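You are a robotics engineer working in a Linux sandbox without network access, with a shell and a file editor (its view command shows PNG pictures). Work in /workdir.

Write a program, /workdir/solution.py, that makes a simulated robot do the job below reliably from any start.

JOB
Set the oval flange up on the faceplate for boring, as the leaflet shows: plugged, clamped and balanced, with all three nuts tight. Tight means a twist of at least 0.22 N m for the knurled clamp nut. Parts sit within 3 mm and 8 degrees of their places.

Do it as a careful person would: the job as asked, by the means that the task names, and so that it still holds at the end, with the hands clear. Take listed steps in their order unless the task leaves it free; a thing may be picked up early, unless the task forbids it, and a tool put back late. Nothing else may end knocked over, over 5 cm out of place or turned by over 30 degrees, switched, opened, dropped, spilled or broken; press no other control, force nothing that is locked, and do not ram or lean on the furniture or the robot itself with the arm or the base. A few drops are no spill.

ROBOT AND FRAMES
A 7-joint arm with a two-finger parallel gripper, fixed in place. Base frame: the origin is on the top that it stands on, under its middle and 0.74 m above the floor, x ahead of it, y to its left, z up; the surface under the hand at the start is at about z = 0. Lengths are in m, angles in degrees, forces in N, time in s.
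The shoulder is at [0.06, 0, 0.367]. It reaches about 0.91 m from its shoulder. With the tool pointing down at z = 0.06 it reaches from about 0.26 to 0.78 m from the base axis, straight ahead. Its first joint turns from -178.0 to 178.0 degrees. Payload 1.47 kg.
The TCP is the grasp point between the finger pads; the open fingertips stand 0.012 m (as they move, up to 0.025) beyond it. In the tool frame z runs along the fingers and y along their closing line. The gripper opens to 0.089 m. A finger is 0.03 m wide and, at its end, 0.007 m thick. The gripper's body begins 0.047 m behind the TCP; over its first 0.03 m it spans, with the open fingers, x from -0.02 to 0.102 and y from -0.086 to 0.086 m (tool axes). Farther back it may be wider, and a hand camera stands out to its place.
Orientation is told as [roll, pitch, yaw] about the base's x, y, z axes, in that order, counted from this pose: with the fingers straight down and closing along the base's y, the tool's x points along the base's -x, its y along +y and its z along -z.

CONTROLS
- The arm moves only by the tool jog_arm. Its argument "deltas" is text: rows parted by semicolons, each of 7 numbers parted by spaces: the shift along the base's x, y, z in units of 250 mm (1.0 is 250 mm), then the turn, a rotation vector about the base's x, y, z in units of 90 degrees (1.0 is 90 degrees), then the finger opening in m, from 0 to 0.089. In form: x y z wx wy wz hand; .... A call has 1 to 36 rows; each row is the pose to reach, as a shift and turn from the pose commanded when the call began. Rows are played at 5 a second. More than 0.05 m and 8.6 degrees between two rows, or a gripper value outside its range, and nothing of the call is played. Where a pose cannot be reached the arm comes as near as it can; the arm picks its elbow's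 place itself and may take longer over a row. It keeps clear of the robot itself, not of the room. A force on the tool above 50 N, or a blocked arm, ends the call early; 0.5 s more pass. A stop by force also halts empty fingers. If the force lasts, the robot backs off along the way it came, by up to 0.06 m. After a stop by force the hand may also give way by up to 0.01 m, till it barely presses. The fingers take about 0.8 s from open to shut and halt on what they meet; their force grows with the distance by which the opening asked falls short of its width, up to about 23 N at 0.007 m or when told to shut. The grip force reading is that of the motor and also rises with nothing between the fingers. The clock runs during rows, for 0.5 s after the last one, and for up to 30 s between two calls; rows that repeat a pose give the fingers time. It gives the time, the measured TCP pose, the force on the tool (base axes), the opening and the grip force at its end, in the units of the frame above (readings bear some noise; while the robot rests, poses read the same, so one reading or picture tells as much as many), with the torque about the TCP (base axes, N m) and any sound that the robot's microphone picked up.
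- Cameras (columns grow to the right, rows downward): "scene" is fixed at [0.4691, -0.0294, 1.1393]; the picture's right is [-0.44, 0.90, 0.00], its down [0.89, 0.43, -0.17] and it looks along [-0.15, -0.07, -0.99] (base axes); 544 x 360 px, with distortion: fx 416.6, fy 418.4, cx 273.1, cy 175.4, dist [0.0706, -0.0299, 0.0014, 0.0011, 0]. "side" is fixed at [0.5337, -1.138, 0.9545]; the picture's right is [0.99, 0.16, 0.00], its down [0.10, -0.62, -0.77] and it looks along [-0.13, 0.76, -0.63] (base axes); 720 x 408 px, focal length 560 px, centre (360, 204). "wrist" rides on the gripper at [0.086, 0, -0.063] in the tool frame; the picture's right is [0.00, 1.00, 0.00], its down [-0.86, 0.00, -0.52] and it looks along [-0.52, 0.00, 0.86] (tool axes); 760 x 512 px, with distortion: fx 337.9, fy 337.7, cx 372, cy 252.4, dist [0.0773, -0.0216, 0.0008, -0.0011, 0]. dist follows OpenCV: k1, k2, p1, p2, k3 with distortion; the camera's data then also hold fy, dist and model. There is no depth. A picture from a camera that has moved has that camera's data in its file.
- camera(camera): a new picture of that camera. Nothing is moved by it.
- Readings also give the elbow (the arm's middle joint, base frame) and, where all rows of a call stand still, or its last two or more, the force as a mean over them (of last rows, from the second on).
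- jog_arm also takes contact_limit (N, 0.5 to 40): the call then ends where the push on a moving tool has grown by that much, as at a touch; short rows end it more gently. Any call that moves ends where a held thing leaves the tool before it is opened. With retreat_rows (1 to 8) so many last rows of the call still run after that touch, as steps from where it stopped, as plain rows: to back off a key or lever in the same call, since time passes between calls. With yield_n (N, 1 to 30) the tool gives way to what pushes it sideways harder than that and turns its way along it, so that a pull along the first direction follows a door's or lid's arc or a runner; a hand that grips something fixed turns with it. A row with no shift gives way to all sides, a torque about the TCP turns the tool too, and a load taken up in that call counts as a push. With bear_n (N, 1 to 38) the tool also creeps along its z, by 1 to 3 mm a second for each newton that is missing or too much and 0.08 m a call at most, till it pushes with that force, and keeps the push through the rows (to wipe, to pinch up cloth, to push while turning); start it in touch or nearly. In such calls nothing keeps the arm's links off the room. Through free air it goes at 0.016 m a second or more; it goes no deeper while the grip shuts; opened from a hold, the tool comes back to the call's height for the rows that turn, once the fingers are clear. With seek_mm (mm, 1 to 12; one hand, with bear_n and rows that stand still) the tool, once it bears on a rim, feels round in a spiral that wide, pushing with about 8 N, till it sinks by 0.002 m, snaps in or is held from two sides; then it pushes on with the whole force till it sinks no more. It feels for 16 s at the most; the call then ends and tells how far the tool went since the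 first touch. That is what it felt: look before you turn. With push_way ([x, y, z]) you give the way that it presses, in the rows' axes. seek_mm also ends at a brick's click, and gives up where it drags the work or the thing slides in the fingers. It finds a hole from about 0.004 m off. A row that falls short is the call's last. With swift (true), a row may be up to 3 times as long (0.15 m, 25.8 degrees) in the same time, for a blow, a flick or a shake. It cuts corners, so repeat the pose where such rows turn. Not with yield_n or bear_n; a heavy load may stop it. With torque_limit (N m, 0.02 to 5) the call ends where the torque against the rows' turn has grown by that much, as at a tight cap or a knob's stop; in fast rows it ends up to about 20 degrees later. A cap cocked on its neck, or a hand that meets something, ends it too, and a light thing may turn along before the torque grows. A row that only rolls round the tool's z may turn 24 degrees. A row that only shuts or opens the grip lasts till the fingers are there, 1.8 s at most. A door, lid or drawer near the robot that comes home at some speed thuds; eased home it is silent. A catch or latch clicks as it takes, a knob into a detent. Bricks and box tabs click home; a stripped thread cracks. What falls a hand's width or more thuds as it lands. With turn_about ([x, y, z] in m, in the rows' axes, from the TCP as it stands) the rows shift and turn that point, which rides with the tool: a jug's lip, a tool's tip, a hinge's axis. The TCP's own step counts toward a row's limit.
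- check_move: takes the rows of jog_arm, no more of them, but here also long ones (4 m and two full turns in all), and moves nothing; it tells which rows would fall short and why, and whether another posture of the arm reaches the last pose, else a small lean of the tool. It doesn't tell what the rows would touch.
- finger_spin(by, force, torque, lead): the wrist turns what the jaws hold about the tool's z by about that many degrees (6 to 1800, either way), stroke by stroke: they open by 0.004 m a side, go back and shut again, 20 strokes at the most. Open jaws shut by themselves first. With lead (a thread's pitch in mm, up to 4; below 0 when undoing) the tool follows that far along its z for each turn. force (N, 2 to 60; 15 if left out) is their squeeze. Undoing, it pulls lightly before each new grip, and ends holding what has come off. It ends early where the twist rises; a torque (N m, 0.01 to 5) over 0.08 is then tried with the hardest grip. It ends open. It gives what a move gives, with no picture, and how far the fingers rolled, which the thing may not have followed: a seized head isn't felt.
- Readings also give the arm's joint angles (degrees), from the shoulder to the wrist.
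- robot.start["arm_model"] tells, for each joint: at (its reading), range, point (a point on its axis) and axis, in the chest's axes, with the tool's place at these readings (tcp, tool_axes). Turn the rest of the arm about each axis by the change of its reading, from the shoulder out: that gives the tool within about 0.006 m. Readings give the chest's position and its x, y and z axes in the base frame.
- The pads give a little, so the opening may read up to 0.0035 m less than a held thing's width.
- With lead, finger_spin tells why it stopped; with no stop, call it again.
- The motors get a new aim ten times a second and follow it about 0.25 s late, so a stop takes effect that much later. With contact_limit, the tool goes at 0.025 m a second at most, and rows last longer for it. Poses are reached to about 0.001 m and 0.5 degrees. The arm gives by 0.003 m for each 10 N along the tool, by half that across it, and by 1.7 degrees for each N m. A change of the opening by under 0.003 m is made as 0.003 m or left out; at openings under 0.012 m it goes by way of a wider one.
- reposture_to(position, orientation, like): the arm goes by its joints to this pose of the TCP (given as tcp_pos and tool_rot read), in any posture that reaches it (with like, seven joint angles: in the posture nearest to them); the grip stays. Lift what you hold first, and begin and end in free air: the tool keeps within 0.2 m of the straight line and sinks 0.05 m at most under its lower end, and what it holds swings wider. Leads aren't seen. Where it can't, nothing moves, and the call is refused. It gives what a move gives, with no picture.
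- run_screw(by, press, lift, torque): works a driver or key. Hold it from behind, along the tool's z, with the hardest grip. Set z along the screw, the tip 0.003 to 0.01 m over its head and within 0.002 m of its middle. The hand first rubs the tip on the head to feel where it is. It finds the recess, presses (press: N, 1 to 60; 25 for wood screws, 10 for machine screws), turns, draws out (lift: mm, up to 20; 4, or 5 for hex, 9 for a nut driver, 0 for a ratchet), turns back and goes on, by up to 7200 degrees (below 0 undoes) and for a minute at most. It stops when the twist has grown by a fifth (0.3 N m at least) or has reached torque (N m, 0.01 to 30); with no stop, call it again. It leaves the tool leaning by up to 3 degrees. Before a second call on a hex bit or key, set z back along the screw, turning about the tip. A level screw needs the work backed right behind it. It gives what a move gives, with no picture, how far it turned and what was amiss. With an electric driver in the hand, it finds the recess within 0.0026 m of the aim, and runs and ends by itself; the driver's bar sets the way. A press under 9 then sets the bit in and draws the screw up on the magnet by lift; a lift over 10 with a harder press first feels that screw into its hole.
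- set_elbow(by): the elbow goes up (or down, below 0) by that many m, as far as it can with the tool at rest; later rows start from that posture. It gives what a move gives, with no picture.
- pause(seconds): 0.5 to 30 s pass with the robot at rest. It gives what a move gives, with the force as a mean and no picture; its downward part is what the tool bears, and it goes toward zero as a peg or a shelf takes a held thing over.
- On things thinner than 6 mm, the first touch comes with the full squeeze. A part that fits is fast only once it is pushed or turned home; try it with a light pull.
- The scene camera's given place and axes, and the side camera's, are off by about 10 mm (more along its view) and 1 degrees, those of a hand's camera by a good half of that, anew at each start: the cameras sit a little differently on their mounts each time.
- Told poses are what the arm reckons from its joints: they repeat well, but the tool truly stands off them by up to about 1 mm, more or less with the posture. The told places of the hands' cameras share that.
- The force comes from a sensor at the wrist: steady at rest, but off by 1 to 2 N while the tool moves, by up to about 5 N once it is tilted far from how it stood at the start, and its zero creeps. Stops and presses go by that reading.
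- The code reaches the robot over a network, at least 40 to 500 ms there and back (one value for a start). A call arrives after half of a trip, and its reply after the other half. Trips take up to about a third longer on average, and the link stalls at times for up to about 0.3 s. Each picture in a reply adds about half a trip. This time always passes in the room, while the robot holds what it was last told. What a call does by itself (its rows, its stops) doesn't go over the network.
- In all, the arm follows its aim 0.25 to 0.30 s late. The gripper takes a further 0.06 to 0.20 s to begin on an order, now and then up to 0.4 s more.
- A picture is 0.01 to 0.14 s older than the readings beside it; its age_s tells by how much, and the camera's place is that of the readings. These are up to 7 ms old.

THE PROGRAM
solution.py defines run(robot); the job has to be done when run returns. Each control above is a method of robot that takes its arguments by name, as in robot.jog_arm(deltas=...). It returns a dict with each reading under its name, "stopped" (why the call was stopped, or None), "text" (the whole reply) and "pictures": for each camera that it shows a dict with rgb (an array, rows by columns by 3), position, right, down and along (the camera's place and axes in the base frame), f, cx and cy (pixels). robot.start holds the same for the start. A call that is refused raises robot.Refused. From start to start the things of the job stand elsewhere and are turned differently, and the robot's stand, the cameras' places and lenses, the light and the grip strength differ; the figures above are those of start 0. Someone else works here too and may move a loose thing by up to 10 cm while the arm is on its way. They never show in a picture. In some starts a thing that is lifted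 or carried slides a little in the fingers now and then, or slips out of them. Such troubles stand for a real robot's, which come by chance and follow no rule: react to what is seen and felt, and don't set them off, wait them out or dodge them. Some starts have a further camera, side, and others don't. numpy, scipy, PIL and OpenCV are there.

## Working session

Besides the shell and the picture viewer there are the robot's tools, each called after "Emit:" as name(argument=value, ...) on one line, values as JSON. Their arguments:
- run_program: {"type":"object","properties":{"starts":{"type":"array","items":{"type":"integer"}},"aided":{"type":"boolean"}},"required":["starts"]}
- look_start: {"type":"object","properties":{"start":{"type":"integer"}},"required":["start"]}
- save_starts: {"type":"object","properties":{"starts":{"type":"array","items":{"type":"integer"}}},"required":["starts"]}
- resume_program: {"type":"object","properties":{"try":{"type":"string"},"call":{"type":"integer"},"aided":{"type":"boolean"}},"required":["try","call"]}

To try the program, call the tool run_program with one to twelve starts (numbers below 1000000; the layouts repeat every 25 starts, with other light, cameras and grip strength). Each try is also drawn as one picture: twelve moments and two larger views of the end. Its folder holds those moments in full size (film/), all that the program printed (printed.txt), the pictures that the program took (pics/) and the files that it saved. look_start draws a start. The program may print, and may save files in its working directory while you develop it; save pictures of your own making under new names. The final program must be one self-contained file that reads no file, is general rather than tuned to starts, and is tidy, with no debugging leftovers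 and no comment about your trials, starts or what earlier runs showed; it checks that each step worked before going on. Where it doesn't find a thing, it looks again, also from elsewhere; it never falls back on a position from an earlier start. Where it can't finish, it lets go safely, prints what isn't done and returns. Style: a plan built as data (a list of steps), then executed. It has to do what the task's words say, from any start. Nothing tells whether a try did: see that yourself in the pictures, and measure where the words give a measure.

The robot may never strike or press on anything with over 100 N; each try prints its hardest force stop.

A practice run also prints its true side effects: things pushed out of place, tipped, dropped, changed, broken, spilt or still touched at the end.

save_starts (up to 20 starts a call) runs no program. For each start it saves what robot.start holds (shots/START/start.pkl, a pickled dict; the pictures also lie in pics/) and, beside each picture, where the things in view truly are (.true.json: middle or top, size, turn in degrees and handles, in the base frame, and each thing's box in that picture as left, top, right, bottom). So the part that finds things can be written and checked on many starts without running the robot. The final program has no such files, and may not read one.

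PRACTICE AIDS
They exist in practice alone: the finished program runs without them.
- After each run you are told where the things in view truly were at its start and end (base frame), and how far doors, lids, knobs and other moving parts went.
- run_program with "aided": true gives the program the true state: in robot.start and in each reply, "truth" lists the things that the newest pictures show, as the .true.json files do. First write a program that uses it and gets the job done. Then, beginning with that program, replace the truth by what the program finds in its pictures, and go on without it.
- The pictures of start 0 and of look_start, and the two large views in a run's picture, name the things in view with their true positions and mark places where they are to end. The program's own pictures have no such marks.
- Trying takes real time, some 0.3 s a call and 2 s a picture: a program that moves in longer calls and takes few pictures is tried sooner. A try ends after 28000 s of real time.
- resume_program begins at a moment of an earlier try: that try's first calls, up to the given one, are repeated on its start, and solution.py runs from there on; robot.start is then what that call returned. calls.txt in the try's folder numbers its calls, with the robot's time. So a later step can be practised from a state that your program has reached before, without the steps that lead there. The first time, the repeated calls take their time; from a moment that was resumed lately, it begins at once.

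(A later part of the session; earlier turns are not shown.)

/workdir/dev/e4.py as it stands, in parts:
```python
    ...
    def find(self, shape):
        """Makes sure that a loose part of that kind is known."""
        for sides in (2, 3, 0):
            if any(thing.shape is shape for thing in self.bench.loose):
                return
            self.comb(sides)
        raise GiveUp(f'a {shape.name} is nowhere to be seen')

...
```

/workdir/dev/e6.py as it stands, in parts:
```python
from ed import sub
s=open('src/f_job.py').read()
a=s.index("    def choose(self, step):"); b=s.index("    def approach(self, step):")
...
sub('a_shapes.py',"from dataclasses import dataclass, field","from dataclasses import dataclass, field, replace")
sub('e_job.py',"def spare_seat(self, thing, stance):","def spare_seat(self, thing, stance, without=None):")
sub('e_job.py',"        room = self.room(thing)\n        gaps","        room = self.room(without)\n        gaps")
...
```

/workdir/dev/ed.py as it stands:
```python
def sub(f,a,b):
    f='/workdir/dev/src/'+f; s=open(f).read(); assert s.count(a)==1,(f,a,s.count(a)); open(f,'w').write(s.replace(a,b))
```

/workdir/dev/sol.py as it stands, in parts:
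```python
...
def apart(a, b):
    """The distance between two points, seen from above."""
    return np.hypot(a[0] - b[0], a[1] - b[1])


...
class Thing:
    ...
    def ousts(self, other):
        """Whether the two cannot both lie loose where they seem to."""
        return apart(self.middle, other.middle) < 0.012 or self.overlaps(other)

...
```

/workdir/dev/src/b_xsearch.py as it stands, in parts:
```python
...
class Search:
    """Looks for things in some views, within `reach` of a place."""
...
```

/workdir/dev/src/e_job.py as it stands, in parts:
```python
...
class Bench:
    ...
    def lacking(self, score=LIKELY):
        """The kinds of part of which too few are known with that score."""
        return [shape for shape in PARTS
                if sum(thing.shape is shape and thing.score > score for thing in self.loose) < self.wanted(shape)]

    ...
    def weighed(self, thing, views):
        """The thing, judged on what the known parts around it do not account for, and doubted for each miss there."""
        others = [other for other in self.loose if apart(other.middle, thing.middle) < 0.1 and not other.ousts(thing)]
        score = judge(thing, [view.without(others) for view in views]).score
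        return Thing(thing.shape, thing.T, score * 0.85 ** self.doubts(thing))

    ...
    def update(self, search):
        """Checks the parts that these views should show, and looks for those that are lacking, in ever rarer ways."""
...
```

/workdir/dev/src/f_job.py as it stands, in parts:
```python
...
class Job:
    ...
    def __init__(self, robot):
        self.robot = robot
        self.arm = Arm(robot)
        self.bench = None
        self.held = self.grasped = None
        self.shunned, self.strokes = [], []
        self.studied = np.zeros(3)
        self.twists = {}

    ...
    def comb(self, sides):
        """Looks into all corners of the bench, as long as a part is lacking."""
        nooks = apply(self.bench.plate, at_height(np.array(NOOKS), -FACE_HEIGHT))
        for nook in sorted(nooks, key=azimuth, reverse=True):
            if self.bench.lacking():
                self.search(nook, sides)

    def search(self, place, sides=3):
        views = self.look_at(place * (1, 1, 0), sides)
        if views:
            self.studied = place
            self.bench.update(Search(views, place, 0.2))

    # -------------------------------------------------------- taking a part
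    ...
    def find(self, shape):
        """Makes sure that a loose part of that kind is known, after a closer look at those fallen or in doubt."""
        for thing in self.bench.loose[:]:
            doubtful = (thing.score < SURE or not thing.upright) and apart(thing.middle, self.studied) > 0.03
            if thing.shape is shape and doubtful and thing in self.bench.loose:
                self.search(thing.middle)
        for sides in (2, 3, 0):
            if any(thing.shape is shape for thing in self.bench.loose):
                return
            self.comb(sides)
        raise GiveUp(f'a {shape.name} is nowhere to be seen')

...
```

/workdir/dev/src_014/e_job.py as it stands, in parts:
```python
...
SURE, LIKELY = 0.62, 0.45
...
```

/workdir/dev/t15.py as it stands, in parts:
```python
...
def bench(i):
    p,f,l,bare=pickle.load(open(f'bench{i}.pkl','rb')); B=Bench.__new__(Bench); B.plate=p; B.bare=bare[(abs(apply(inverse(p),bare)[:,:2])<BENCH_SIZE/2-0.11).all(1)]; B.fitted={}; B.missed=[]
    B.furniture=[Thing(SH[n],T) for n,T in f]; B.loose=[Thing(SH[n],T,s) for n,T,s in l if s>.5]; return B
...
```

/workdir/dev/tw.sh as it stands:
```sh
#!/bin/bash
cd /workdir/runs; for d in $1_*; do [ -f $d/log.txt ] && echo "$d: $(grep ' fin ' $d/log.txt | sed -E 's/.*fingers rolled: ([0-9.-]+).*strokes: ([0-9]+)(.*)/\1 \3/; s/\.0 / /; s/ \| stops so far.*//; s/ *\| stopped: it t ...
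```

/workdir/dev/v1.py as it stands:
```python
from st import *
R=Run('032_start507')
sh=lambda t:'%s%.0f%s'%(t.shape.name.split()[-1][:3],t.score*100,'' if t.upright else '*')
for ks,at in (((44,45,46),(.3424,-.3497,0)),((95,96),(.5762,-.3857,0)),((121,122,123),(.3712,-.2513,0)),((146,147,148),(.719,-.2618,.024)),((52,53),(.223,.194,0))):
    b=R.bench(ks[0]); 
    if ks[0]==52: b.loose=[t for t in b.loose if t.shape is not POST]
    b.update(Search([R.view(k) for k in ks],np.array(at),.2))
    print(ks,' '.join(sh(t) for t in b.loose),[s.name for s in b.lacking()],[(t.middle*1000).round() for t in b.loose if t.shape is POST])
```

```bash
cd /workdir/dev; python - <<'E'
from ed import sub
sub('e_job.py', '''        others = [other for other in self.loose if apart(other.middle, thing.middle) < 0.1 and not other.ousts(thing)]
''', '''        known = self.loose + [other for other in self.fitted.values() if other.shape is thing.shape]
        others = [other for other in known if apart(other.middle, thing.middle) < 0.1 and not other.ousts(thing)]
''')
sub('f_job.py', '''        self.shunned, self.strokes = [], []
        self.studied = np.zeros(3)
''', '''        self.shunned, self.strokes, self.searched = [], [], []
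''')
sub('f_job.py', '''            self.studied = place
            self.bench.update(Search(views, place, 0.2))
''', '''            self.searched.append(place)
            self.bench.update(Search(views, place, 0.2))

    def study(self, shapes):
        """Takes a closer look at the parts of these kinds that are fallen or in doubt, once at each place."""
        for thing in self.bench.loose[:]:
            doubtful = thing.shape in shapes and (thing.score < SURE or not thing.upright)
            if doubtful and thing in self.bench.loose and all(apart(thing.middle, at) > 0.03 for at in self.searched):
                self.search(thing.middle)
''')
sub('f_job.py', '''            if self.bench.lacking():
                self.search(nook, sides)
''', '''            lacking = self.bench.lacking()
            if lacking:
                self.search(nook, sides)
                self.study(lacking)
''')
sub('f_job.py', '''        """Makes sure that a loose part of that kind is known, after a closer look at those fallen or in doubt."""
        for thing in self.bench.loose[:]:
            doubtful = (thing.score < SURE or not thing.upright) and apart(thing.middle, self.studied) > 0.03
            if thing.shape is shape and doubtful and thing in self.bench.loose:
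                self.search(thing.middle)
''', '''        """Makes sure that a loose part of that kind is known."""
        self.study([shape])
''')
E
./build.sh dbg.py wrap.py; python v1.py; awk 'length>120{print FILENAME": "FNR}' src/*.py
```

```text
(44, 45, 46) pos60* cla92 cla91 wei96 wei95 was83 was82 was80 nut91 nut88 nut88 [] [array([ 343., -348.,   10.])]
(95, 96) cla90 cla86 wei95 wei95 was80 was80 was78 nut89 nut88 nut86 ['heel post'] []
(121, 122, 123) pos68* cla90 cla89 wei96 wei96 was80 was79 was71 nut90 nut90 nut85 [] [array([ 343., -349.,   10.])]
(146, 147, 148) was92 nut92 nut91 nut90 [] []
(52, 53) cla91 cla91 wei96 wei95 was83 was82 was80 nut90 nut88 nut88 ['heel post'] []
```

```bash
cd /workdir/dev; cp sol.py sol_035.py
```

```text
(no output)
```

Emit:
run_program(starts=[510,511,512,513,514,515,516,532])

```text
start 510: the program ran to its end; ended at 1189 s after 411 calls; force stops 0; side effects: none; picture: runs/035_start510/film.png
truly, at the start (base frame, m): oval flange middle [0.29, 0.398, 0.014], turned 161.0 degrees; locating bush middle [0.04, 0.58, 0.011], turned -159.0 degrees; rest button middle [0.395, 0.416, 0.011], turned 22.0 degrees; red locating plug middle [-0.019, 0.492, 0.021], turned -59.0 degrees; heel post middle [0.463, 0.4, 0.021], turned -90.0 degrees; blue strap clamp middle [0.098, 0.514, 0.005], turned 109.0 degrees; locating bush middle [0.003, 0.306, 0.011], turned -174.0 degrees; rest button middle [0.329, 0.159, 0.011], turned 168.0 degrees; red locating plug middle [0.076, 0.419, 0.021], turned 106.0 degrees; heel post middle [0.18, 0.373, 0.021], turned -162.0 degrees; blue strap clamp middle [-0.031, 0.386, 0.005], turned 56.0 degrees; large balance weight middle [0.562, 0.403, 0.007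], turned -10.0 degrees; small balance weight middle [0.691, 0.158, 0.007], turned 159.0 degrees; thick clamp washer middle [0.629, 0.283, 0.023], turned 14.0 degrees; thick clamp washer middle [0.675, 0.295, 0.023], turned 14.0 degrees; thick clamp washer middle [0.722, 0.307, 0.023], turned 14.0 degrees
truly, at the end (base frame, m): oval flange middle [0.49, 0.276, 0.07], turned 180.0 degrees; locating bush middle [0.53, 0.275, 0.045], turned 157.0 degrees; rest button middle [0.49, 0.292, 0.045], turned 47.0 degrees; red locating plug middle [0.45, 0.275, 0.067], turned -144.0 degrees; heel post middle [0.49, 0.349, 0.055], turned -95.0 degrees; blue strap clamp middle [0.49, 0.224, 0.073], turned 179.0 degrees; locating bush middle [0.45, 0.275, 0.045], turned 176.0 degrees; rest button middle [0.49, 0.258, 0.045], turned -147.0 degrees; red locating plug middle [0.53, 0.275, 0.067], turned 31.0 degrees; heel post middle [0.49, 0.201, 0.055], turned -157.0 degrees; blue strap clamp middle [0.49, 0.326, 0.073], turned 0.0 degrees; large balance weight middle [0.378, 0.275, 0.053], turned -5.0 degrees; small balance weight middle [0.378, 0.275, 0.067], turned 164.0 degrees; thick clamp washer middle [0.49, 0.318, 0.081], turned 74.0 degrees; thick clamp washer middle [0.49, 0.231, 0.081], turned 72.0 degrees; thick clamp washer middle [0.378, 0.275, 0.076], turned 7.0 degrees
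outer bush: the locating bush is not where it was
The flange is set up, and all three nuts are tight.

start 511: the program ran to its end; ended at 1053 s after 325 calls; force stops 0; side effects: none; picture: runs/035_start511/film.png
truly, at the start (base frame, m): oval flange middle [0.438, 0.146, 0.014], turned 109.0 degrees; locating bush middle [0.178, 0.038, 0.019], turned -22.0 degrees; rest button middle [0.384, -0.12, 0.011], turned -5.0 degrees; red locating plug middle [0.549, 0.002, 0.021], turned -163.0 degrees; heel post middle [0.293, 0.262, 0.021], turned -130.0 degrees; blue strap clamp middle [0.493, 0.245, 0.005], turned 54.0 degrees; locating bush middle [0.359, -0.072, 0.011], turned -56.0 degrees; rest button middle [0.4, -0.221, 0.011], turned -81.0 degrees; red locating plug middle [0.503, 0.061, 0.021], turned 28.0 degrees; heel post middle [0.482, -0.004, 0.021], turned -31.0 degrees; blue strap clamp middle [0.398, 0.271, 0.005], turned 63.0 degrees; large balance weight middle [0.695, -0.137, 0.007], turned 55.0 degrees; small balance weight middle [0.788, -0.258, 0.007], turned 124.0 degrees; thick clamp washer middle [0.67, -0.294, 0.023], turned -51.0 degrees; thick clamp washer middle [0.7, -0.332, 0.023], turned -51.0 degrees; thick clamp washer middle [0.73, -0.369, 0.023], turned -51.0 degrees
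truly, at the end (base frame, m): oval flange middle [0.541, -0.151, 0.07], turned 135.0 degrees; locating bush middle [0.57, -0.18, 0.045], turned -27.0 degrees; rest button middle [0.529, -0.164, 0.045], turned 25.0 degrees; red locating plug middle [0.513, -0.124, 0.067], turned 97.0 degrees; heel post middle [0.488, -0.204, 0.055], turned -135.0 degrees; blue strap clamp middle [0.505, -0.188, 0.073], turned 135.0 degrees; locating bush middle [0.513, -0.124, 0.045], turned -61.0 degrees; rest button middle [0.553, -0.14, 0.045], turned 6.0 degrees; red locating plug middle [0.57, -0.18, 0.067], turned -12.0 degrees; heel post middle [0.593, -0.1, 0.055], turned -71.0 degrees; blue strap clamp middle [0.578, -0.116, 0.073], turned -45.0 degrees; large balance weight middle [0.461, -0.073, 0.053], turned 51.0 degrees; small balance weight middle [0.462, -0.073, 0.067], turned 54.0 degrees; thick clamp washer middle [0.51, -0.183, 0.081], turned 22.0 degrees; thick clamp washer middle [0.572, -0.121, 0.081], turned 23.0 degrees; thick clamp washer middle [0.461, -0.073, 0.076], turned -113.0 degrees
The flange is set up, and all three nuts are tight.

start 512: the program ran to its end; ended at 1281 s after 380 calls; force stops 0; side effects: none; picture: runs/035_start512/film.png
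truly, at the start (base frame, m): oval flange middle [0.457, 0.031, 0.014], turned 134.0 degrees; locating bush middle [0.349, -0.035, 0.011], turned 2.0 degrees; rest button middle [0.387, 0.288, 0.011], turned -69.0 degrees; red locating plug middle [0.168, -0.139, 0.021], turned 65.0 degrees; heel post middle [0.283, -0.1, 0.021], turned -163.0 degrees; blue strap clamp middle [0.323, 0.131, 0.005], turned 90.0 degrees; locating bush middle [0.378, 0.082, 0.011], turned -54.0 degrees; rest button middle [0.317, -0.247, 0.011], turned 21.0 degrees; red locating plug middle [0.289, 0.237, 0.021], turned 111.0 degrees; heel post middle [0.368, 0.173, 0.021], turned 48.0 degrees; blue strap clamp middle [0.149, 0.212, 0.005], turned -170.0 degrees; large balance weight middle [0.595, -0.366, 0.007], turned -150.0 degrees; small balance weight middle [0.521, -0.284, 0.007], turned -154.0 degrees; thick clamp washer middle [0.594, -0.107, 0.023], turned -62.0 degrees; thick clamp washer middle [0.617, -0.149, 0.023], turned -62.0 degrees; thick clamp washer middle [0.639, -0.191, 0.023], turned -62.0 degrees
truly, at the end (base frame, m): oval flange middle [0.471, -0.152, 0.07], turned 134.0 degrees; locating bush middle [0.442, -0.124, 0.045], turned -67.0 degrees; rest button middle [0.459, -0.164, 0.045], turned -148.0 degrees; red locating plug middle [0.499, -0.18, 0.067], turned 72.0 degrees; heel post middle [0.418, -0.204, 0.055], turned -99.0 degrees; blue strap clamp middle [0.507, -0.116, 0.073], turned -45.0 degrees; locating bush middle [0.499, -0.18, 0.045], turned -49.0 degrees; rest button middle [0.482, -0.14, 0.045], turned 91.0 degrees; red locating plug middle [0.442, -0.123, 0.067], turned 31.0 degrees; heel post middle [0.523, -0.099, 0.055], turned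 88.0 degrees; blue strap clamp middle [0.434, -0.187, 0.073], turned 134.0 degrees; large balance weight middle [0.391, -0.073, 0.053], turned -150.0 degrees; small balance weight middle [0.391, -0.073, 0.067], turned -154.0 degrees; thick clamp washer middle [0.391, -0.072, 0.076], turned -67.0 degrees; thick clamp washer middle [0.439, -0.182, 0.081], turned -11.0 degrees; thick clamp washer middle [0.502, -0.121, 0.081], turned 6.0 degrees
flange: the oval flange has left the fingers
second strap: the strap clamp cannot be gripped as it lies
The flange is set up, and all three nuts are tight.

start 513: the program ran to its end; ended at 1143 s after 361 calls; force stops 0; side effects: none; picture: runs/035_start513/film.png
truly, at the start (base frame, m): oval flange middle [0.432, 0.13, 0.014], turned -46.0 degrees; locating bush middle [0.266, 0.014, 0.011], turned 76.0 degrees; rest button middle [0.126, 0.273, 0.011], turned -67.0 degrees; red locating plug middle [0.327, 0.074, 0.021], turned -93.0 degrees; heel post middle [0.301, 0.305, 0.021], turned -154.0 degrees; blue strap clamp middle [0.36, 0.2, 0.005], turned 110.0 degrees; locating bush middle [0.176, 0.159, 0.011], turned -8.0 degrees; rest button middle [0.353, 0.353, 0.011], turned -118.0 degrees; red locating plug middle [0.108, 0.422, 0.021], turned -42.0 degrees; heel post middle [0.303, -0.099, 0.021], turned 159.0 degrees; blue strap clamp middle [0.273, 0.416, 0.005], turned -11.0 degrees; large balance weight middle [0.535, -0.356, 0.007], turned -27.0 degrees; small balance weight middle [0.559, -0.034, 0.007], turned 68.0 degrees; thick clamp washer middle [0.498, -0.183, 0.023], turned -56.0 degrees; thick clamp washer middle [0.525, -0.222, 0.023], turned -56.0 degrees; thick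 clamp washer middle [0.552, -0.262, 0.023], turned -56.0 degrees
truly, at the end (base frame, m): oval flange middle [0.435, -0.046, 0.07], turned -46.0 degrees; locating bush middle [0.407, -0.017, 0.045], turned 70.0 degrees; rest button middle [0.423, -0.058, 0.045], turned -88.0 degrees; red locating plug middle [0.463, -0.074, 0.067], turned -87.0 degrees; heel post middle [0.383, -0.098, 0.055], turned -160.0 degrees; blue strap clamp middle [0.471, -0.01, 0.073], turned -46.0 degrees; locating bush middle [0.463, -0.074, 0.045], turned -19.0 degrees; rest button middle [0.447, -0.034, 0.045], turned -123.0 degrees; red locating plug middle [0.407, -0.017, 0.067], turned -153.0 degrees; heel post middle [0.487, 0.006, 0.055], turned 159.0 degrees; blue strap clamp middle [0.399, -0.082, 0.073], turned 135.0 degrees; large balance weight middle [0.355, 0.033, 0.053], turned -33.0 degrees; small balance weight middle [0.355, 0.034, 0.067], turned 67.0 degrees; thick clamp washer middle [0.355, 0.034, 0.076], turned -55.0 degrees; thick clamp washer middle [0.404, -0.077, 0.081], turned 19.0 degrees; thick clamp washer middle [0.466, -0.015, 0.08], turned 16.0 degrees
large weight: the large balance weight has left the fingers
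second clamp nut: the clamp nut is not where it was
The flange is set up, and all three nuts are tight.

start 514: the program ran to its end; ended at 1245 s after 363 calls; force stops 0; side effects: none; picture: runs/035_start514/film.png
truly, at the start (base frame, m): oval flange middle [0.368, 0.132, 0.014], turned -27.0 degrees; locating bush middle [0.348, 0.277, 0.011], turned -78.0 degrees; rest button middle [0.231, -0.126, 0.011], turned -35.0 degrees; red locating plug middle [0.184, 0.306, 0.021], turned -90.0 degrees; heel post middle [0.191, 0.106, 0.021], turned -87.0 degrees; blue strap clamp middle [0.495, 0.016, 0.005], turned 174.0 degrees; locating bush middle [0.409, 0.027, 0.011], turned 120.0 degrees; rest button middle [0.265, -0.179, 0.011], turned -81.0 degrees; red locating plug middle [0.321, 0.223, 0.021], turned -133.0 degrees; heel post middle [0.315, -0.102, 0.021], turned -32.0 degrees; blue strap clamp middle [0.271, 0.292, 0.005], turned -42.0 degrees; large balance weight middle [0.715, -0.204, 0.007], turned 67.0 degrees; small balance weight middle [0.571, -0.469, 0.007], turned -16.0 degrees; thick clamp washer middle [0.576, -0.191, 0.023], turned -63.0 degrees; thick clamp washer middle [0.598, -0.234, 0.023], turned -63.0 degrees; thick clamp washer middle [0.619, -0.277, 0.023], turned -63.0 degrees
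truly, at the end (base frame, m): oval flange middle [0.47, -0.152, 0.07], turned -45.0 degrees; locating bush middle [0.498, -0.18, 0.045], turned -89.0 degrees; rest button middle [0.458, -0.164, 0.045], turned 122.0 degrees; red locating plug middle [0.498, -0.18, 0.067], turned 169.0 degrees; heel post middle [0.418, -0.204, 0.055], turned -107.0 degrees; blue strap clamp middle [0.507, -0.116, 0.073], turned -46.0 degrees; locating bush middle [0.442, -0.123, 0.045], turned 120.0 degrees; rest button middle [0.482, -0.14, 0.045], turned -11.0 degrees; red locating plug middle [0.442, -0.123, 0.067], turned 157.0 degrees; heel post middle [0.523, -0.1, 0.055], turned 8.0 degrees; blue strap clamp middle [0.435, -0.188, 0.073], turned 135.0 degrees; large balance weight middle [0.391, -0.072, 0.053], turned 72.0 degrees; small balance weight middle [0.391, -0.072, 0.067], turned -21.0 degrees; thick clamp washer middle [0.502, -0.121, 0.08], turned -1.0 degrees; thick clamp washer middle [0.44, -0.183, 0.081], turned 2.0 degrees; thick clamp washer middle [0.391, -0.072, 0.076], turned -65.0 degrees
second rest button: the rest button is not where it was
The flange is set up, and all three nuts are tight.

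start 515: the program ran to its end; ended at 1162 s after 396 calls; force stops 0; side effects: none; picture: runs/035_start515/film.png
truly, at the start (base frame, m): oval flange middle [0.439, 0.053, 0.014], turned 148.0 degrees; locating bush middle [0.319, 0.097, 0.011], turned 103.0 degrees; rest button middle [0.388, 0.151, 0.011], turned 124.0 degrees; red locating plug middle [0.215, 0.187, 0.021], turned -176.0 degrees; heel post middle [0.537, -0.029, 0.021], turned -104.0 degrees; blue strap clamp middle [0.411, 0.23, 0.005], turned 117.0 degrees; locating bush middle [0.434, 0.172, 0.011], turned -91.0 degrees; rest button middle [0.334, -0.218, 0.011], turned 175.0 degrees; red locating plug middle [0.208, 0.301, 0.021], turned 157.0 degrees; heel post middle [0.274, -0.011, 0.021], turned -145.0 degrees; blue strap clamp middle [0.325, 0.255, 0.005], turned -129.0 degrees; large balance weight middle [0.391, -0.366, 0.007], turned -111.0 degrees; small balance weight middle [0.77, -0.372, 0.007], turned -26.0 degrees; thick clamp washer middle [0.677, -0.172, 0.023], turned -57.0 degrees; thick clamp washer middle [0.703, -0.212, 0.023], turned -57.0 degrees; thick clamp washer middle [0.729, -0.253, 0.023], turned -57.0 degrees
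truly, at the end (base frame, m): oval flange middle [0.505, -0.186, 0.07], turned 135.0 degrees; locating bush middle [0.534, -0.215, 0.045], turned 109.0 degrees; rest button middle [0.494, -0.199, 0.045], turned 134.0 degrees; red locating plug middle [0.533, -0.215, 0.067], turned 178.0 degrees; heel post middle [0.558, -0.135, 0.055], turned -53.0 degrees; blue strap clamp middle [0.541, -0.152, 0.073], turned -45.0 degrees; locating bush middle [0.477, -0.159, 0.045], turned -101.0 degrees; rest button middle [0.518, -0.175, 0.045], turned -115.0 degrees; red locating plug middle [0.477, -0.158, 0.067], turned 67.0 degrees; heel post middle [0.453, -0.239, 0.055], turned -140.0 degrees; blue strap clamp middle [0.469, -0.223, 0.073], turned 134.0 degrees; large balance weight middle [0.426, -0.107, 0.053], turned -106.0 degrees; small balance weight middle [0.427, -0.108, 0.067], turned -101.0 degrees; thick clamp washer middle [0.537, -0.156, 0.081], turned 8.0 degrees; thick clamp washer middle [0.474, -0.218, 0.081], turned 5.0 degrees; thick clamp washer middle [0.426, -0.108, 0.076], turned -52.0 degrees
outer bush: the fingers missed the locating bush
The flange is set up, and all three nuts are tight.

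start 516: the program ran to its end; ended at 1210 s after 427 calls; force stops 0; side effects: none; picture: runs/035_start516/film.png
truly, at the start (base frame, m): oval flange middle [0.388, -0.141, 0.014], turned -138.0 degrees; locating bush middle [0.367, -0.241, 0.011], turned -22.0 degrees; rest button middle [0.097, -0.329, 0.011], turned 138.0 degrees; red locating plug middle [0.359, -0.301, 0.021], turned 14.0 degrees; heel post middle [0.222, -0.243, 0.021], turned 86.0 degrees; blue strap clamp middle [0.312, 0.027, 0.005], turned -21.0 degrees; locating bush middle [0.189, -0.292, 0.011], turned 64.0 degrees; rest button middle [0.239, 0.012, 0.011], turned 50.0 degrees; red locating plug middle [0.503, -0.137, 0.021], turned 19.0 degrees; heel post middle [0.402, -0.385, 0.021], turned -73.0 degrees; blue strap clamp middle [0.387, -0.005, 0.005], turned 154.0 degrees; large balance weight middle [0.046, -0.602, 0.007], turned 156.0 degrees; small balance weight middle [0.366, -0.568, 0.007], turned -75.0 degrees; thick clamp washer middle [0.169, -0.62, 0.023], turned -94.0 degrees; thick clamp washer middle [0.166, -0.668, 0.023], turned -94.0 degrees; thick clamp washer middle [0.162, -0.715, 0.023], turned -94.0 degrees
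truly, at the end (base frame, m): oval flange middle [0.275, -0.44, 0.07], turned -90.0 degrees; locating bush middle [0.275, -0.48, 0.045], turned -83.0 degrees; rest button middle [0.292, -0.44, 0.045], turned -157.0 degrees; red locating plug middle [0.275, -0.401, 0.067], turned 39.0 degrees; heel post middle [0.201, -0.44, 0.055], turned 131.0 degrees; blue strap clamp middle [0.326, -0.44, 0.073], turned -90.0 degrees; locating bush middle [0.275, -0.4, 0.045], turned 59.0 degrees; rest button middle [0.258, -0.44, 0.045], turned 38.0 degrees; red locating plug middle [0.275, -0.481, 0.067], turned -39.0 degrees; heel post middle [0.349, -0.44, 0.055], turned -73.0 degrees; blue strap clamp middle [0.225, -0.44, 0.073], turned 90.0 degrees; large balance weight middle [0.275, -0.327, 0.053], turned 156.0 degrees; small balance weight middle [0.275, -0.328, 0.067], turned -74.0 degrees; thick clamp washer middle [0.275, -0.328, 0.076], turned -88.0 degrees; thick clamp washer middle [0.319, -0.441, 0.081], turned -13.0 degrees; thick clamp washer middle [0.231, -0.44, 0.081], turned -14.0 degrees
outer bush: the locating bush has left the fingers
outer bush: the locating bush does not lie as it seemed to
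small weight: the small balance weight has left the fingers
The flange is set up, and all three nuts are tight.

start 532: the program ran to its end; ended at 1489 s after 583 calls; force stops 0; side effects: none; picture: runs/035_start532/film.png
truly, at the start (base frame, m): oval flange middle [0.441, 0.113, 0.014], turned -47.0 degrees; locating bush middle [0.338, -0.062, 0.011], turned -66.0 degrees; rest button middle [0.347, -0.114, 0.011], turned -51.0 degrees; red locating plug middle [0.43, 0.273, 0.021], turned 101.0 degrees; heel post middle [0.358, 0.219, 0.021], turned -160.0 degrees; blue strap clamp middle [0.303, 0.257, 0.005], turned -120.0 degrees; locating bush middle [0.428, 0.043, 0.011], turned 148.0 degrees; rest button middle [0.564, 0.015, 0.011], turned 44.0 degrees; red locating plug middle [0.352, 0.146, 0.021], turned 32.0 degrees; heel post middle [0.34, 0.308, 0.01], turned 150.0 degrees; blue strap clamp middle [0.412, 0.368, 0.005], turned 107.0 degrees; large balance weight middle [0.445, -0.286, 0.007], turned 153.0 degrees; small balance weight middle [0.674, -0.404, 0.007], turned 49.0 degrees; thick clamp washer middle [0.701, -0.167, 0.023], turned -79.0 degrees; thick clamp washer middle [0.71, -0.214, 0.023], turned -79.0 degrees; thick clamp washer middle [0.72, -0.261, 0.023], turned -79.0 degrees
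truly, at the end (base frame, m): oval flange middle [0.506, -0.118, 0.07], turned -45.0 degrees; locating bush middle [0.534, -0.145, 0.045], turned 117.0 degrees; rest button middle [0.518, -0.105, 0.045], turned 53.0 degrees; red locating plug middle [0.534, -0.145, 0.067], turned 31.0 degrees; heel post middle [0.558, -0.064, 0.055], turned -145.0 degrees; blue strap clamp middle [0.47, -0.152, 0.073], turned 136.0 degrees; rest button middle [0.494, -0.129, 0.045], turned 30.0 degrees; red locating plug middle [0.478, -0.089, 0.067], turned -27.0 degrees; heel post middle [0.453, -0.169, 0.055], turned 117.0 degrees; blue strap clamp middle [0.542, -0.08, 0.073], turned -45.0 degrees; large balance weight middle [0.426, -0.037, 0.053], turned 147.0 degrees; small balance weight middle [0.427, -0.037, 0.067], turned 48.0 degrees; thick clamp washer middle [0.474, -0.147, 0.081], turned -25.0 degrees; thick clamp washer middle [0.427, -0.037, 0.076], turned -74.0 degrees; thick clamp washer middle [0.537, -0.086, 0.081], turned -15.0 degrees; knurled clamp nut middle [0.426, -0.037, 0.088], turned -128.0 degrees
outer bush: the locating bush has left the fingers
outer bush: the locating bush does not lie as it seemed to
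outer bush: the fingers missed the locating bush
outer bush: the locating bush does not lie as it seemed to
outer bush: the fingers missed the locating bush
outer bush: the locating bush does not lie as it seemed to
outer bush: the locating bush is not where it was
outer bush: the fingers missed the locating bush
outer bush: the locating bush does not lie as it seemed to
outer bush: the locating bush does not sit right
first heel post: the heel post has left the fingers
The flange is set up, and all three nuts are tight.
```

```bash
cd /workdir/dev; ./tw.sh 035; F=../runs/035_start532/log.txt; A=$(grep -n "do centre bush" $F | cut -d: -f1); B=$(grep -n "do outer bush" $F | cut -d: -f1); sed -n "$A,${B}p" $F | grep -v "check_move\|# .* jog [0-9]*  t\|^> recover" | sed 's/joints allow a turn about the tool.s z of: \[[^]]*\]//; s/cla[0-9]* cla.*lacking/lacking/; s/ q [-0-9 ]*Tz[-0-9.]*//; s/the force on the tool changed.*//' | cut -c1-190 | awk '/ pic /{printf "p%s ", $4; next}{print}'
```

```text
035_start510: 1070 900 209R; 1090 900 219S0.33; 696 1050 451R;  real 1726.74 cpu 60.50 rss 405
035_start511: 1050 900 260R; 1070 900 362R; 1060 900 218R;  real 1534.25 cpu 52.28 rss 406
035_start512: 1070 900 220R; 1080 900 244S0.31; 1070 900 260R;  real 1907.95 cpu 63.31 rss 405
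035_start513: 1040 910 402S0.33; 1060 900 208S0.34; 1030 900 373S0.33;  real 1762.31 cpu 53.35 rss 390
035_start514: 1020 900 418 508S0.34; 1080 900 208R; 1020 910 259R;  real 1924.04 cpu 80.26 rss 400
035_start515: 1100 900 219R; 1080 900 301S0.30; 1070 900 208R;  real 1844.29 cpu 65.66 rss 400
035_start516: 1080 900 218R; 1090 900 182R; 1070 900 248R;  real 1676.40 cpu 78.65 rss 400
035_start532: 1060 900 231R; 1090 900 194R; 1090 900 363R;  real 2059.58 cpu 126.12 rss 406
> do centre bush = None  cpu2
> choose outer bush = Grasp(3.5 bush([339.3 -62.5 10.5] z[0.0, -0.0, 1.0] y0 s0.84) Aim([339.3 -62.5 37.9] y170 tw183 p0.0) o38)  
p15 > recognise bush([339.3 -62.5 10.5] z[0.0, -0.0, 1.0] y0 s0.84) = bush([339.0 -62.7 10.6] z[0.0, 0.0, 1.0] y-0 s0.90)  
  # 46 jog 3 {'contact_limit': 5} t97 [339.5 -62.3 38.3] F [0.2 0.0 0.3] w38.1 
! fetch outer bush Trouble the locating bush has left the fingers
  # 49 jog 3 {'contact_limit': 15} t104 [339.0 -61.9 186.6] F [0.4 -0.2 0.0] w0.0 
p16 p17 p18 > update  = None bus70 but90 but86 fla76 plu83 plu78 pos70* pos67 lacking [] 
> search [339.2 -62.0 126.4] = None  
> choose outer bush = Grasp(3.7 bush([335.4 -20.5 11.0] z[0.0, -0.0, 1.0] y-0 s0.70) Aim([335.4 -20.5 38.4] y180 tw184 p0.0) o38)  
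p19 > recognise bush([335.4 -20.5 11.0] z[0.0, -0.0, 1.0] y-0 s0.70) = bush([336.6 -17.5 11.1] z[-0.0, -0.0, -1.0] y-180 s0.83)  
! fetch outer bush Trouble the locating bush does not lie as it seemed to
  # 64 jog 3 {'contact_limit': 15} t126 [335.0 -20.5 143.7] F [0.2 0.1 0.4] w38.1 
  # 66 rep 1  t131 [471.2 -87.5 340.4] F [0.2 0.1 0.0] w38.1 
p20 p21 p22 > update  = None bus84* but82 but80 fla74 plu95 plu78 pos70* pos67 lacking [] 
> search [336.6 -17.5 11.1] = None  
> choose outer bush = Grasp(14.5 bush([336.8 -17.2 10.9] z[-0.0, -0.0, -1.0] y-180 s0.84) Aim([340.6 -10.6 29.3] y240 tw242 p-38.0) o32)  cpu2
p23 > recognise bush([336.8 -17.2 10.9] z[-0.0, -0.0, -1.0] y-180 s0.84) = bush([336.5 -16.0 10.7] z[0.0, 0.0, -1.0] y180 s0.65)  
  # 81 jog 3 {'contact_limit': 5} t153 [342.7 -6.3 32.4] F [0.0 -0.3 0.1] w32.0  | stopped in row 3: 
! fetch outer bush Trouble the fingers missed the locating bush
  # 83 jog 3 {'contact_limit': 15} t157 [360.9 25.7 80.1] F [0.0 -0.5 -0.1] w32.0 
p24 p25 p26 > update  = None bus67 but89 but74 fla76 plu85 plu78 pos73 pos70* lacking [] 
> search [336.5 -16.0 10.7] = None  
> choose outer bush = Grasp(3.7 bush([337.0 -17.2 10.8] z[-0.0, -0.0, 1.0] y0 s0.67) Aim([337.0 -17.2 38.2] y180 tw184 p0.0) o38)  
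p27 > recognise bush([337.0 -17.2 10.8] z[-0.0, -0.0, 1.0] y0 s0.67) = bush([336.6 -16.6 10.9] z[-0.0, -0.0, -1.0] y180 s0.84)  
! fetch outer bush Trouble the locating bush does not lie as it seemed to
  # 98 jog 3 {'contact_limit': 15} t183 [336.5 -16.5 143.6] F [0.3 -0.4 -0.2] w38.1 
  # 100 rep 1  t187 [470.8 -87.7 340.1] F [0.2 -0.3 0.2] w38.1 
> choose outer bush = Grasp(16.3 bush([336.6 -16.6 10.9] z[-0.0, -0.0, -1.0] y180 s0.84) Aim([339.8 -7.7 27.5] y70 tw72 p52.0) o32)  cpu3
p28 > recognise bush([336.6 -16.6 10.9] z[-0.0, -0.0, -1.0] y180 s0.84) = bush([336.2 -16.9 10.8] z[-0.0, -0.0, -1.0] y-180 s0.91)  
  # 105 jog 3 {'contact_limit': 5} t198 [341.2 -2.2 32.8] F [0.1 -0.2 0.5] w32.0  | stopped in row 2: 
  # 107 jog 3 {'contact_limit': 15} t202 [357.6 42.7 70.4] F [0.1 -0.4 0.2] w32.0 
  # 110 jog 8 {'contact_limit': 2.5} t212 [335.2 -22.5 47.3] F [-0.1 -0.1 0.8] w0.0  | stopped in row 7: 
  # 111 jog 3 {'contact_limit': 16} t214 [330.3 -52.0 46.0] F [-0.3 -0.7 0.3] w0.0 
> push bush([336.2 -16.9 10.8] z[-0.0, -0.0, -1.0] y-180 s0.91) = None  
! fetch outer bush Trouble the fingers missed the locating bush
  # 112 jog 3 {'contact_limit': 15} t217 [330.5 -51.5 106.3] F [0.3 -0.4 -0.2] w0.0 
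p29 p30 p31 > update  = None bus65 but81 but80 fla74 plu96 plu78 pos73 pos70* lacking [] cpu10
> search [336.2 -16.9 10.8] = None  cpu10
> choose outer bush = Grasp(3.7 bush([336.8 -16.8 19.1] z[-0.0, -0.0, 1.0] y-0 s0.65) Aim([336.8 -16.8 46.5] y180 tw183 p0.0) o38)  
p32 > recognise bush([336.8 -16.8 19.1] z[-0.0, -0.0, 1.0] y-0 s0.65) = bush([341.1 -19.1 19.1] z[-0.0, 0.0, -1.0] y-180 s0.69)  
! fetch outer bush Trouble the locating bush does not lie as it seemed to
  # 127 jog 3 {'contact_limit': 15} t249 [337.9 -16.3 151.4] F [-0.2 -0.3 0.3] w38.1 
  # 129 rep 1  t253 [470.7 -87.7 340.0] F [0.0 -0.3 0.6] w38.1 
> choose outer bush = Grasp(8.6 bush([341.1 -19.1 19.1] z[-0.0, 0.0, -1.0] y-180 s0.69) Aim([343.0 -8.6 31.6] y260 tw262 p-30.0) o38)  cpu6
p33 > recognise bush([341.1 -19.1 19.1] z[-0.0, 0.0, -1.0] y-180 s0.69) = None  
! fetch outer bush Trouble the locating bush is not where it was
  # 134 jog 3 {'contact_limit': 15} t268 [352.9 46.9 128.7] F [0.2 -0.3 -0.2] w38.1 
p34 p35 p36 > update  = None bus62* but80 but75 fla71 plu83 plu78 pos70* pos69 lacking [] cpu10
> search [341.1 -19.1 19.1] = None  cpu10
> choose outer bush = Grasp(17.8 bush([337.1 -21.0 10.9] z[0.0, 0.0, -1.0] y180 s0.62) Aim([339.1 -17.5 30.1] y60 tw64 p30.0) o32)  cpu2
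p37 > recognise bush([337.1 -21.0 10.9] z[0.0, 0.0, -1.0] y180 s0.62) = bush([335.3 -21.6 10.9] z[-0.0, 0.0, -1.0] y-180 s0.96)  
  # 150 jog 3 {'contact_limit': 5} t309 [338.9 -15.3 34.8] F [0.5 0.5 1.6] w32.0  | stopped in row 3: 
  # 152 jog 3 {'contact_limit': 15} t313 [353.8 10.3 86.6] F [0.1 -0.3 0.0] w32.0 
  # 155 jog 8 {'contact_limit': 2.5} t323 [339.3 -2.4 42.0] F [0.1 0.1 0.6] w0.0 
  # 156 jog 3 {'contact_limit': 16} t326 [329.6 -51.0 41.7] F [0.1 0.1 0.4] w0.0 
> push bush([335.3 -21.6 10.9] z[-0.0, 0.0, -1.0] y-180 s0.96) = None  
! fetch outer bush Trouble the fingers missed the locating bush
  # 157 jog 3 {'contact_limit': 15} t329 [330.0 -51.4 102.4] F [0.1 0.1 0.4] w0.0 
p38 p39 p40 > update  = None bus63 but84 but74 fla76 plu83 plu78 pos70* pos69 lacking [] 
> search [335.3 -21.6 10.9] = None  
> choose outer bush = Grasp(3.7 bush([329.1 -64.2 10.8] z[-0.0, -0.0, 1.0] y0 s0.63) Aim([329.1 -64.2 38.1] y170 tw183 p0.0) o38)  
p41 > recognise bush([329.1 -64.2 10.8] z[-0.0, -0.0, 1.0] y0 s0.63) = bush([328.7 -67.9 10.8] z[-0.0, -0.0, -1.0] y-180 s0.86)  
! fetch outer bush Trouble the locating bush does not lie as it seemed to
  # 172 jog 3 {'contact_limit': 15} t354 [329.4 -63.4 143.2] F [0.2 0.2 0.1] w38.1 
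  # 174 rep 1  t358 [470.3 -87.8 340.0] F [0.1 0.2 0.1] w38.1 
> choose outer bush = Grasp(12.3 bush([328.7 -67.9 10.8] z[-0.0, -0.0, -1.0] y-180 s0.86) Aim([325.5 -76.8 27.4] y250 tw266 p52.0) o38)  cpu2
p42 > recognise bush([328.7 -67.9 10.8] z[-0.0, -0.0, -1.0] y-180 s0.86) = bush([327.9 -66.8 10.7] z[0.0, 0.0, -1.0] y180 s0.91)  
  # 179 jog 3 {'contact_limit': 5} t369 [325.1 -75.4 27.7] F [0.6 0.2 0.2] w38.1 
> fetch outer bush = None bush([-7.3 -0.0 17.7] z[-0.79, 0.0, 0.62] y-103 s0.00) cpu3
> line_up seat = None  
> line_up seatB = None  
p43 > measure_hold  = None bush([-6.7 0.0 18.0] z[-0.79, 0.0, 0.61] y-103 s0.74) 
> line_up seatB = Aim([355.6 -339.1 23.1] y224 tw273 p-37.7) 7.5mm  
  # 185 jog 3 {'contact_limit': 4} t380 [355.3 -338.5 30.8] F [0.1 0.1 -0.3] w26.0 
> lower Aim([355.6 -339.1 23.1] y224 tw273 p-37.7) 7.5mm 4 = 7.5mm  
  # 187 jog 3 {'contact_limit': 15} t384 [381.8 -313.3 78.3] F [-0.1 0.0 0.1] w32.0 
p44 p45 p46 > update  = None bus71* but78 but74 fla76 plu83 plu78 pos70* pos69 lacking [] cpu2
> search [343.9 -350.4 0.0] = None  cpu3
> put_down = None  cpu3
> choose outer bush = Grasp(10.3 bush([347.8 -347.3 11.5] z[-0.68, -0.66, 0.31] y-136 s0.71) Aim([332.4 -362.2 30.3] y224 tw277 p20.0) o38)  cpu5
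p47 > recognise bush([347.8 -347.3 11.5] z[-0.68, -0.66, 0.31] y-136 s0.71) = bush([348.0 -346.5 11.3] z[-0.68, -0.66, 0.32] y-136 s0.77)  
  # 202 jog 3 {'contact_limit': 5} t413 [332.3 -361.2 30.1] F [0.2 -0.1 0.4] w38.1 
> fetch outer bush = None bush([13.7 -0.0 25.1] z[-0.79, 0.0, -0.62] y-180 s0.00) cpu5
p48 > measure_hold  = None bush([13.6 -0.2 25.4] z[-0.78, -0.0, -0.62] y180 s0.71) 
> line_up seat = Aim([538.2 -157.0 71.5] y105 tw123 p-51.5) 5.0mm  
  # 209 jog 3 {'contact_limit': 6} t424 [537.6 -155.8 80.2] F [-0.8 0.7 0.6] w25.7  | stopped in row 3: 
> lower Aim([538.2 -157.0 71.5] y105 tw123 p-51.5) 5.0mm 6 = 8.7mm  
  # 210 jog 3 {'contact_limit': 14} t425 [538.0 -156.2 80.3] F [-4.3 2.1 8.1] w25.7 
> lower Aim([538.2 -157.0 71.5] y105 tw123 p-51.5) 5.0mm 14 = 5.0mm  
  # 212 jog 3 {'contact_limit': 15} t430 [550.4 -202.3 114.3] F [0.4 -0.1 0.5] w32.0 
p49 > inspect 1 off [-0.9 -0.2 -1.7] tilt0 s0.56
p50 p51 p52 > inspect 3 off [-1.0 1.0 -2.4] tilt0 s0.95
> check outer bush = False  
p53 > inspect 1 off [-0.5 1.4 -0.8] tilt0 s0.96
> check outer bush = True  
> do outer bush = None  cpu62
```

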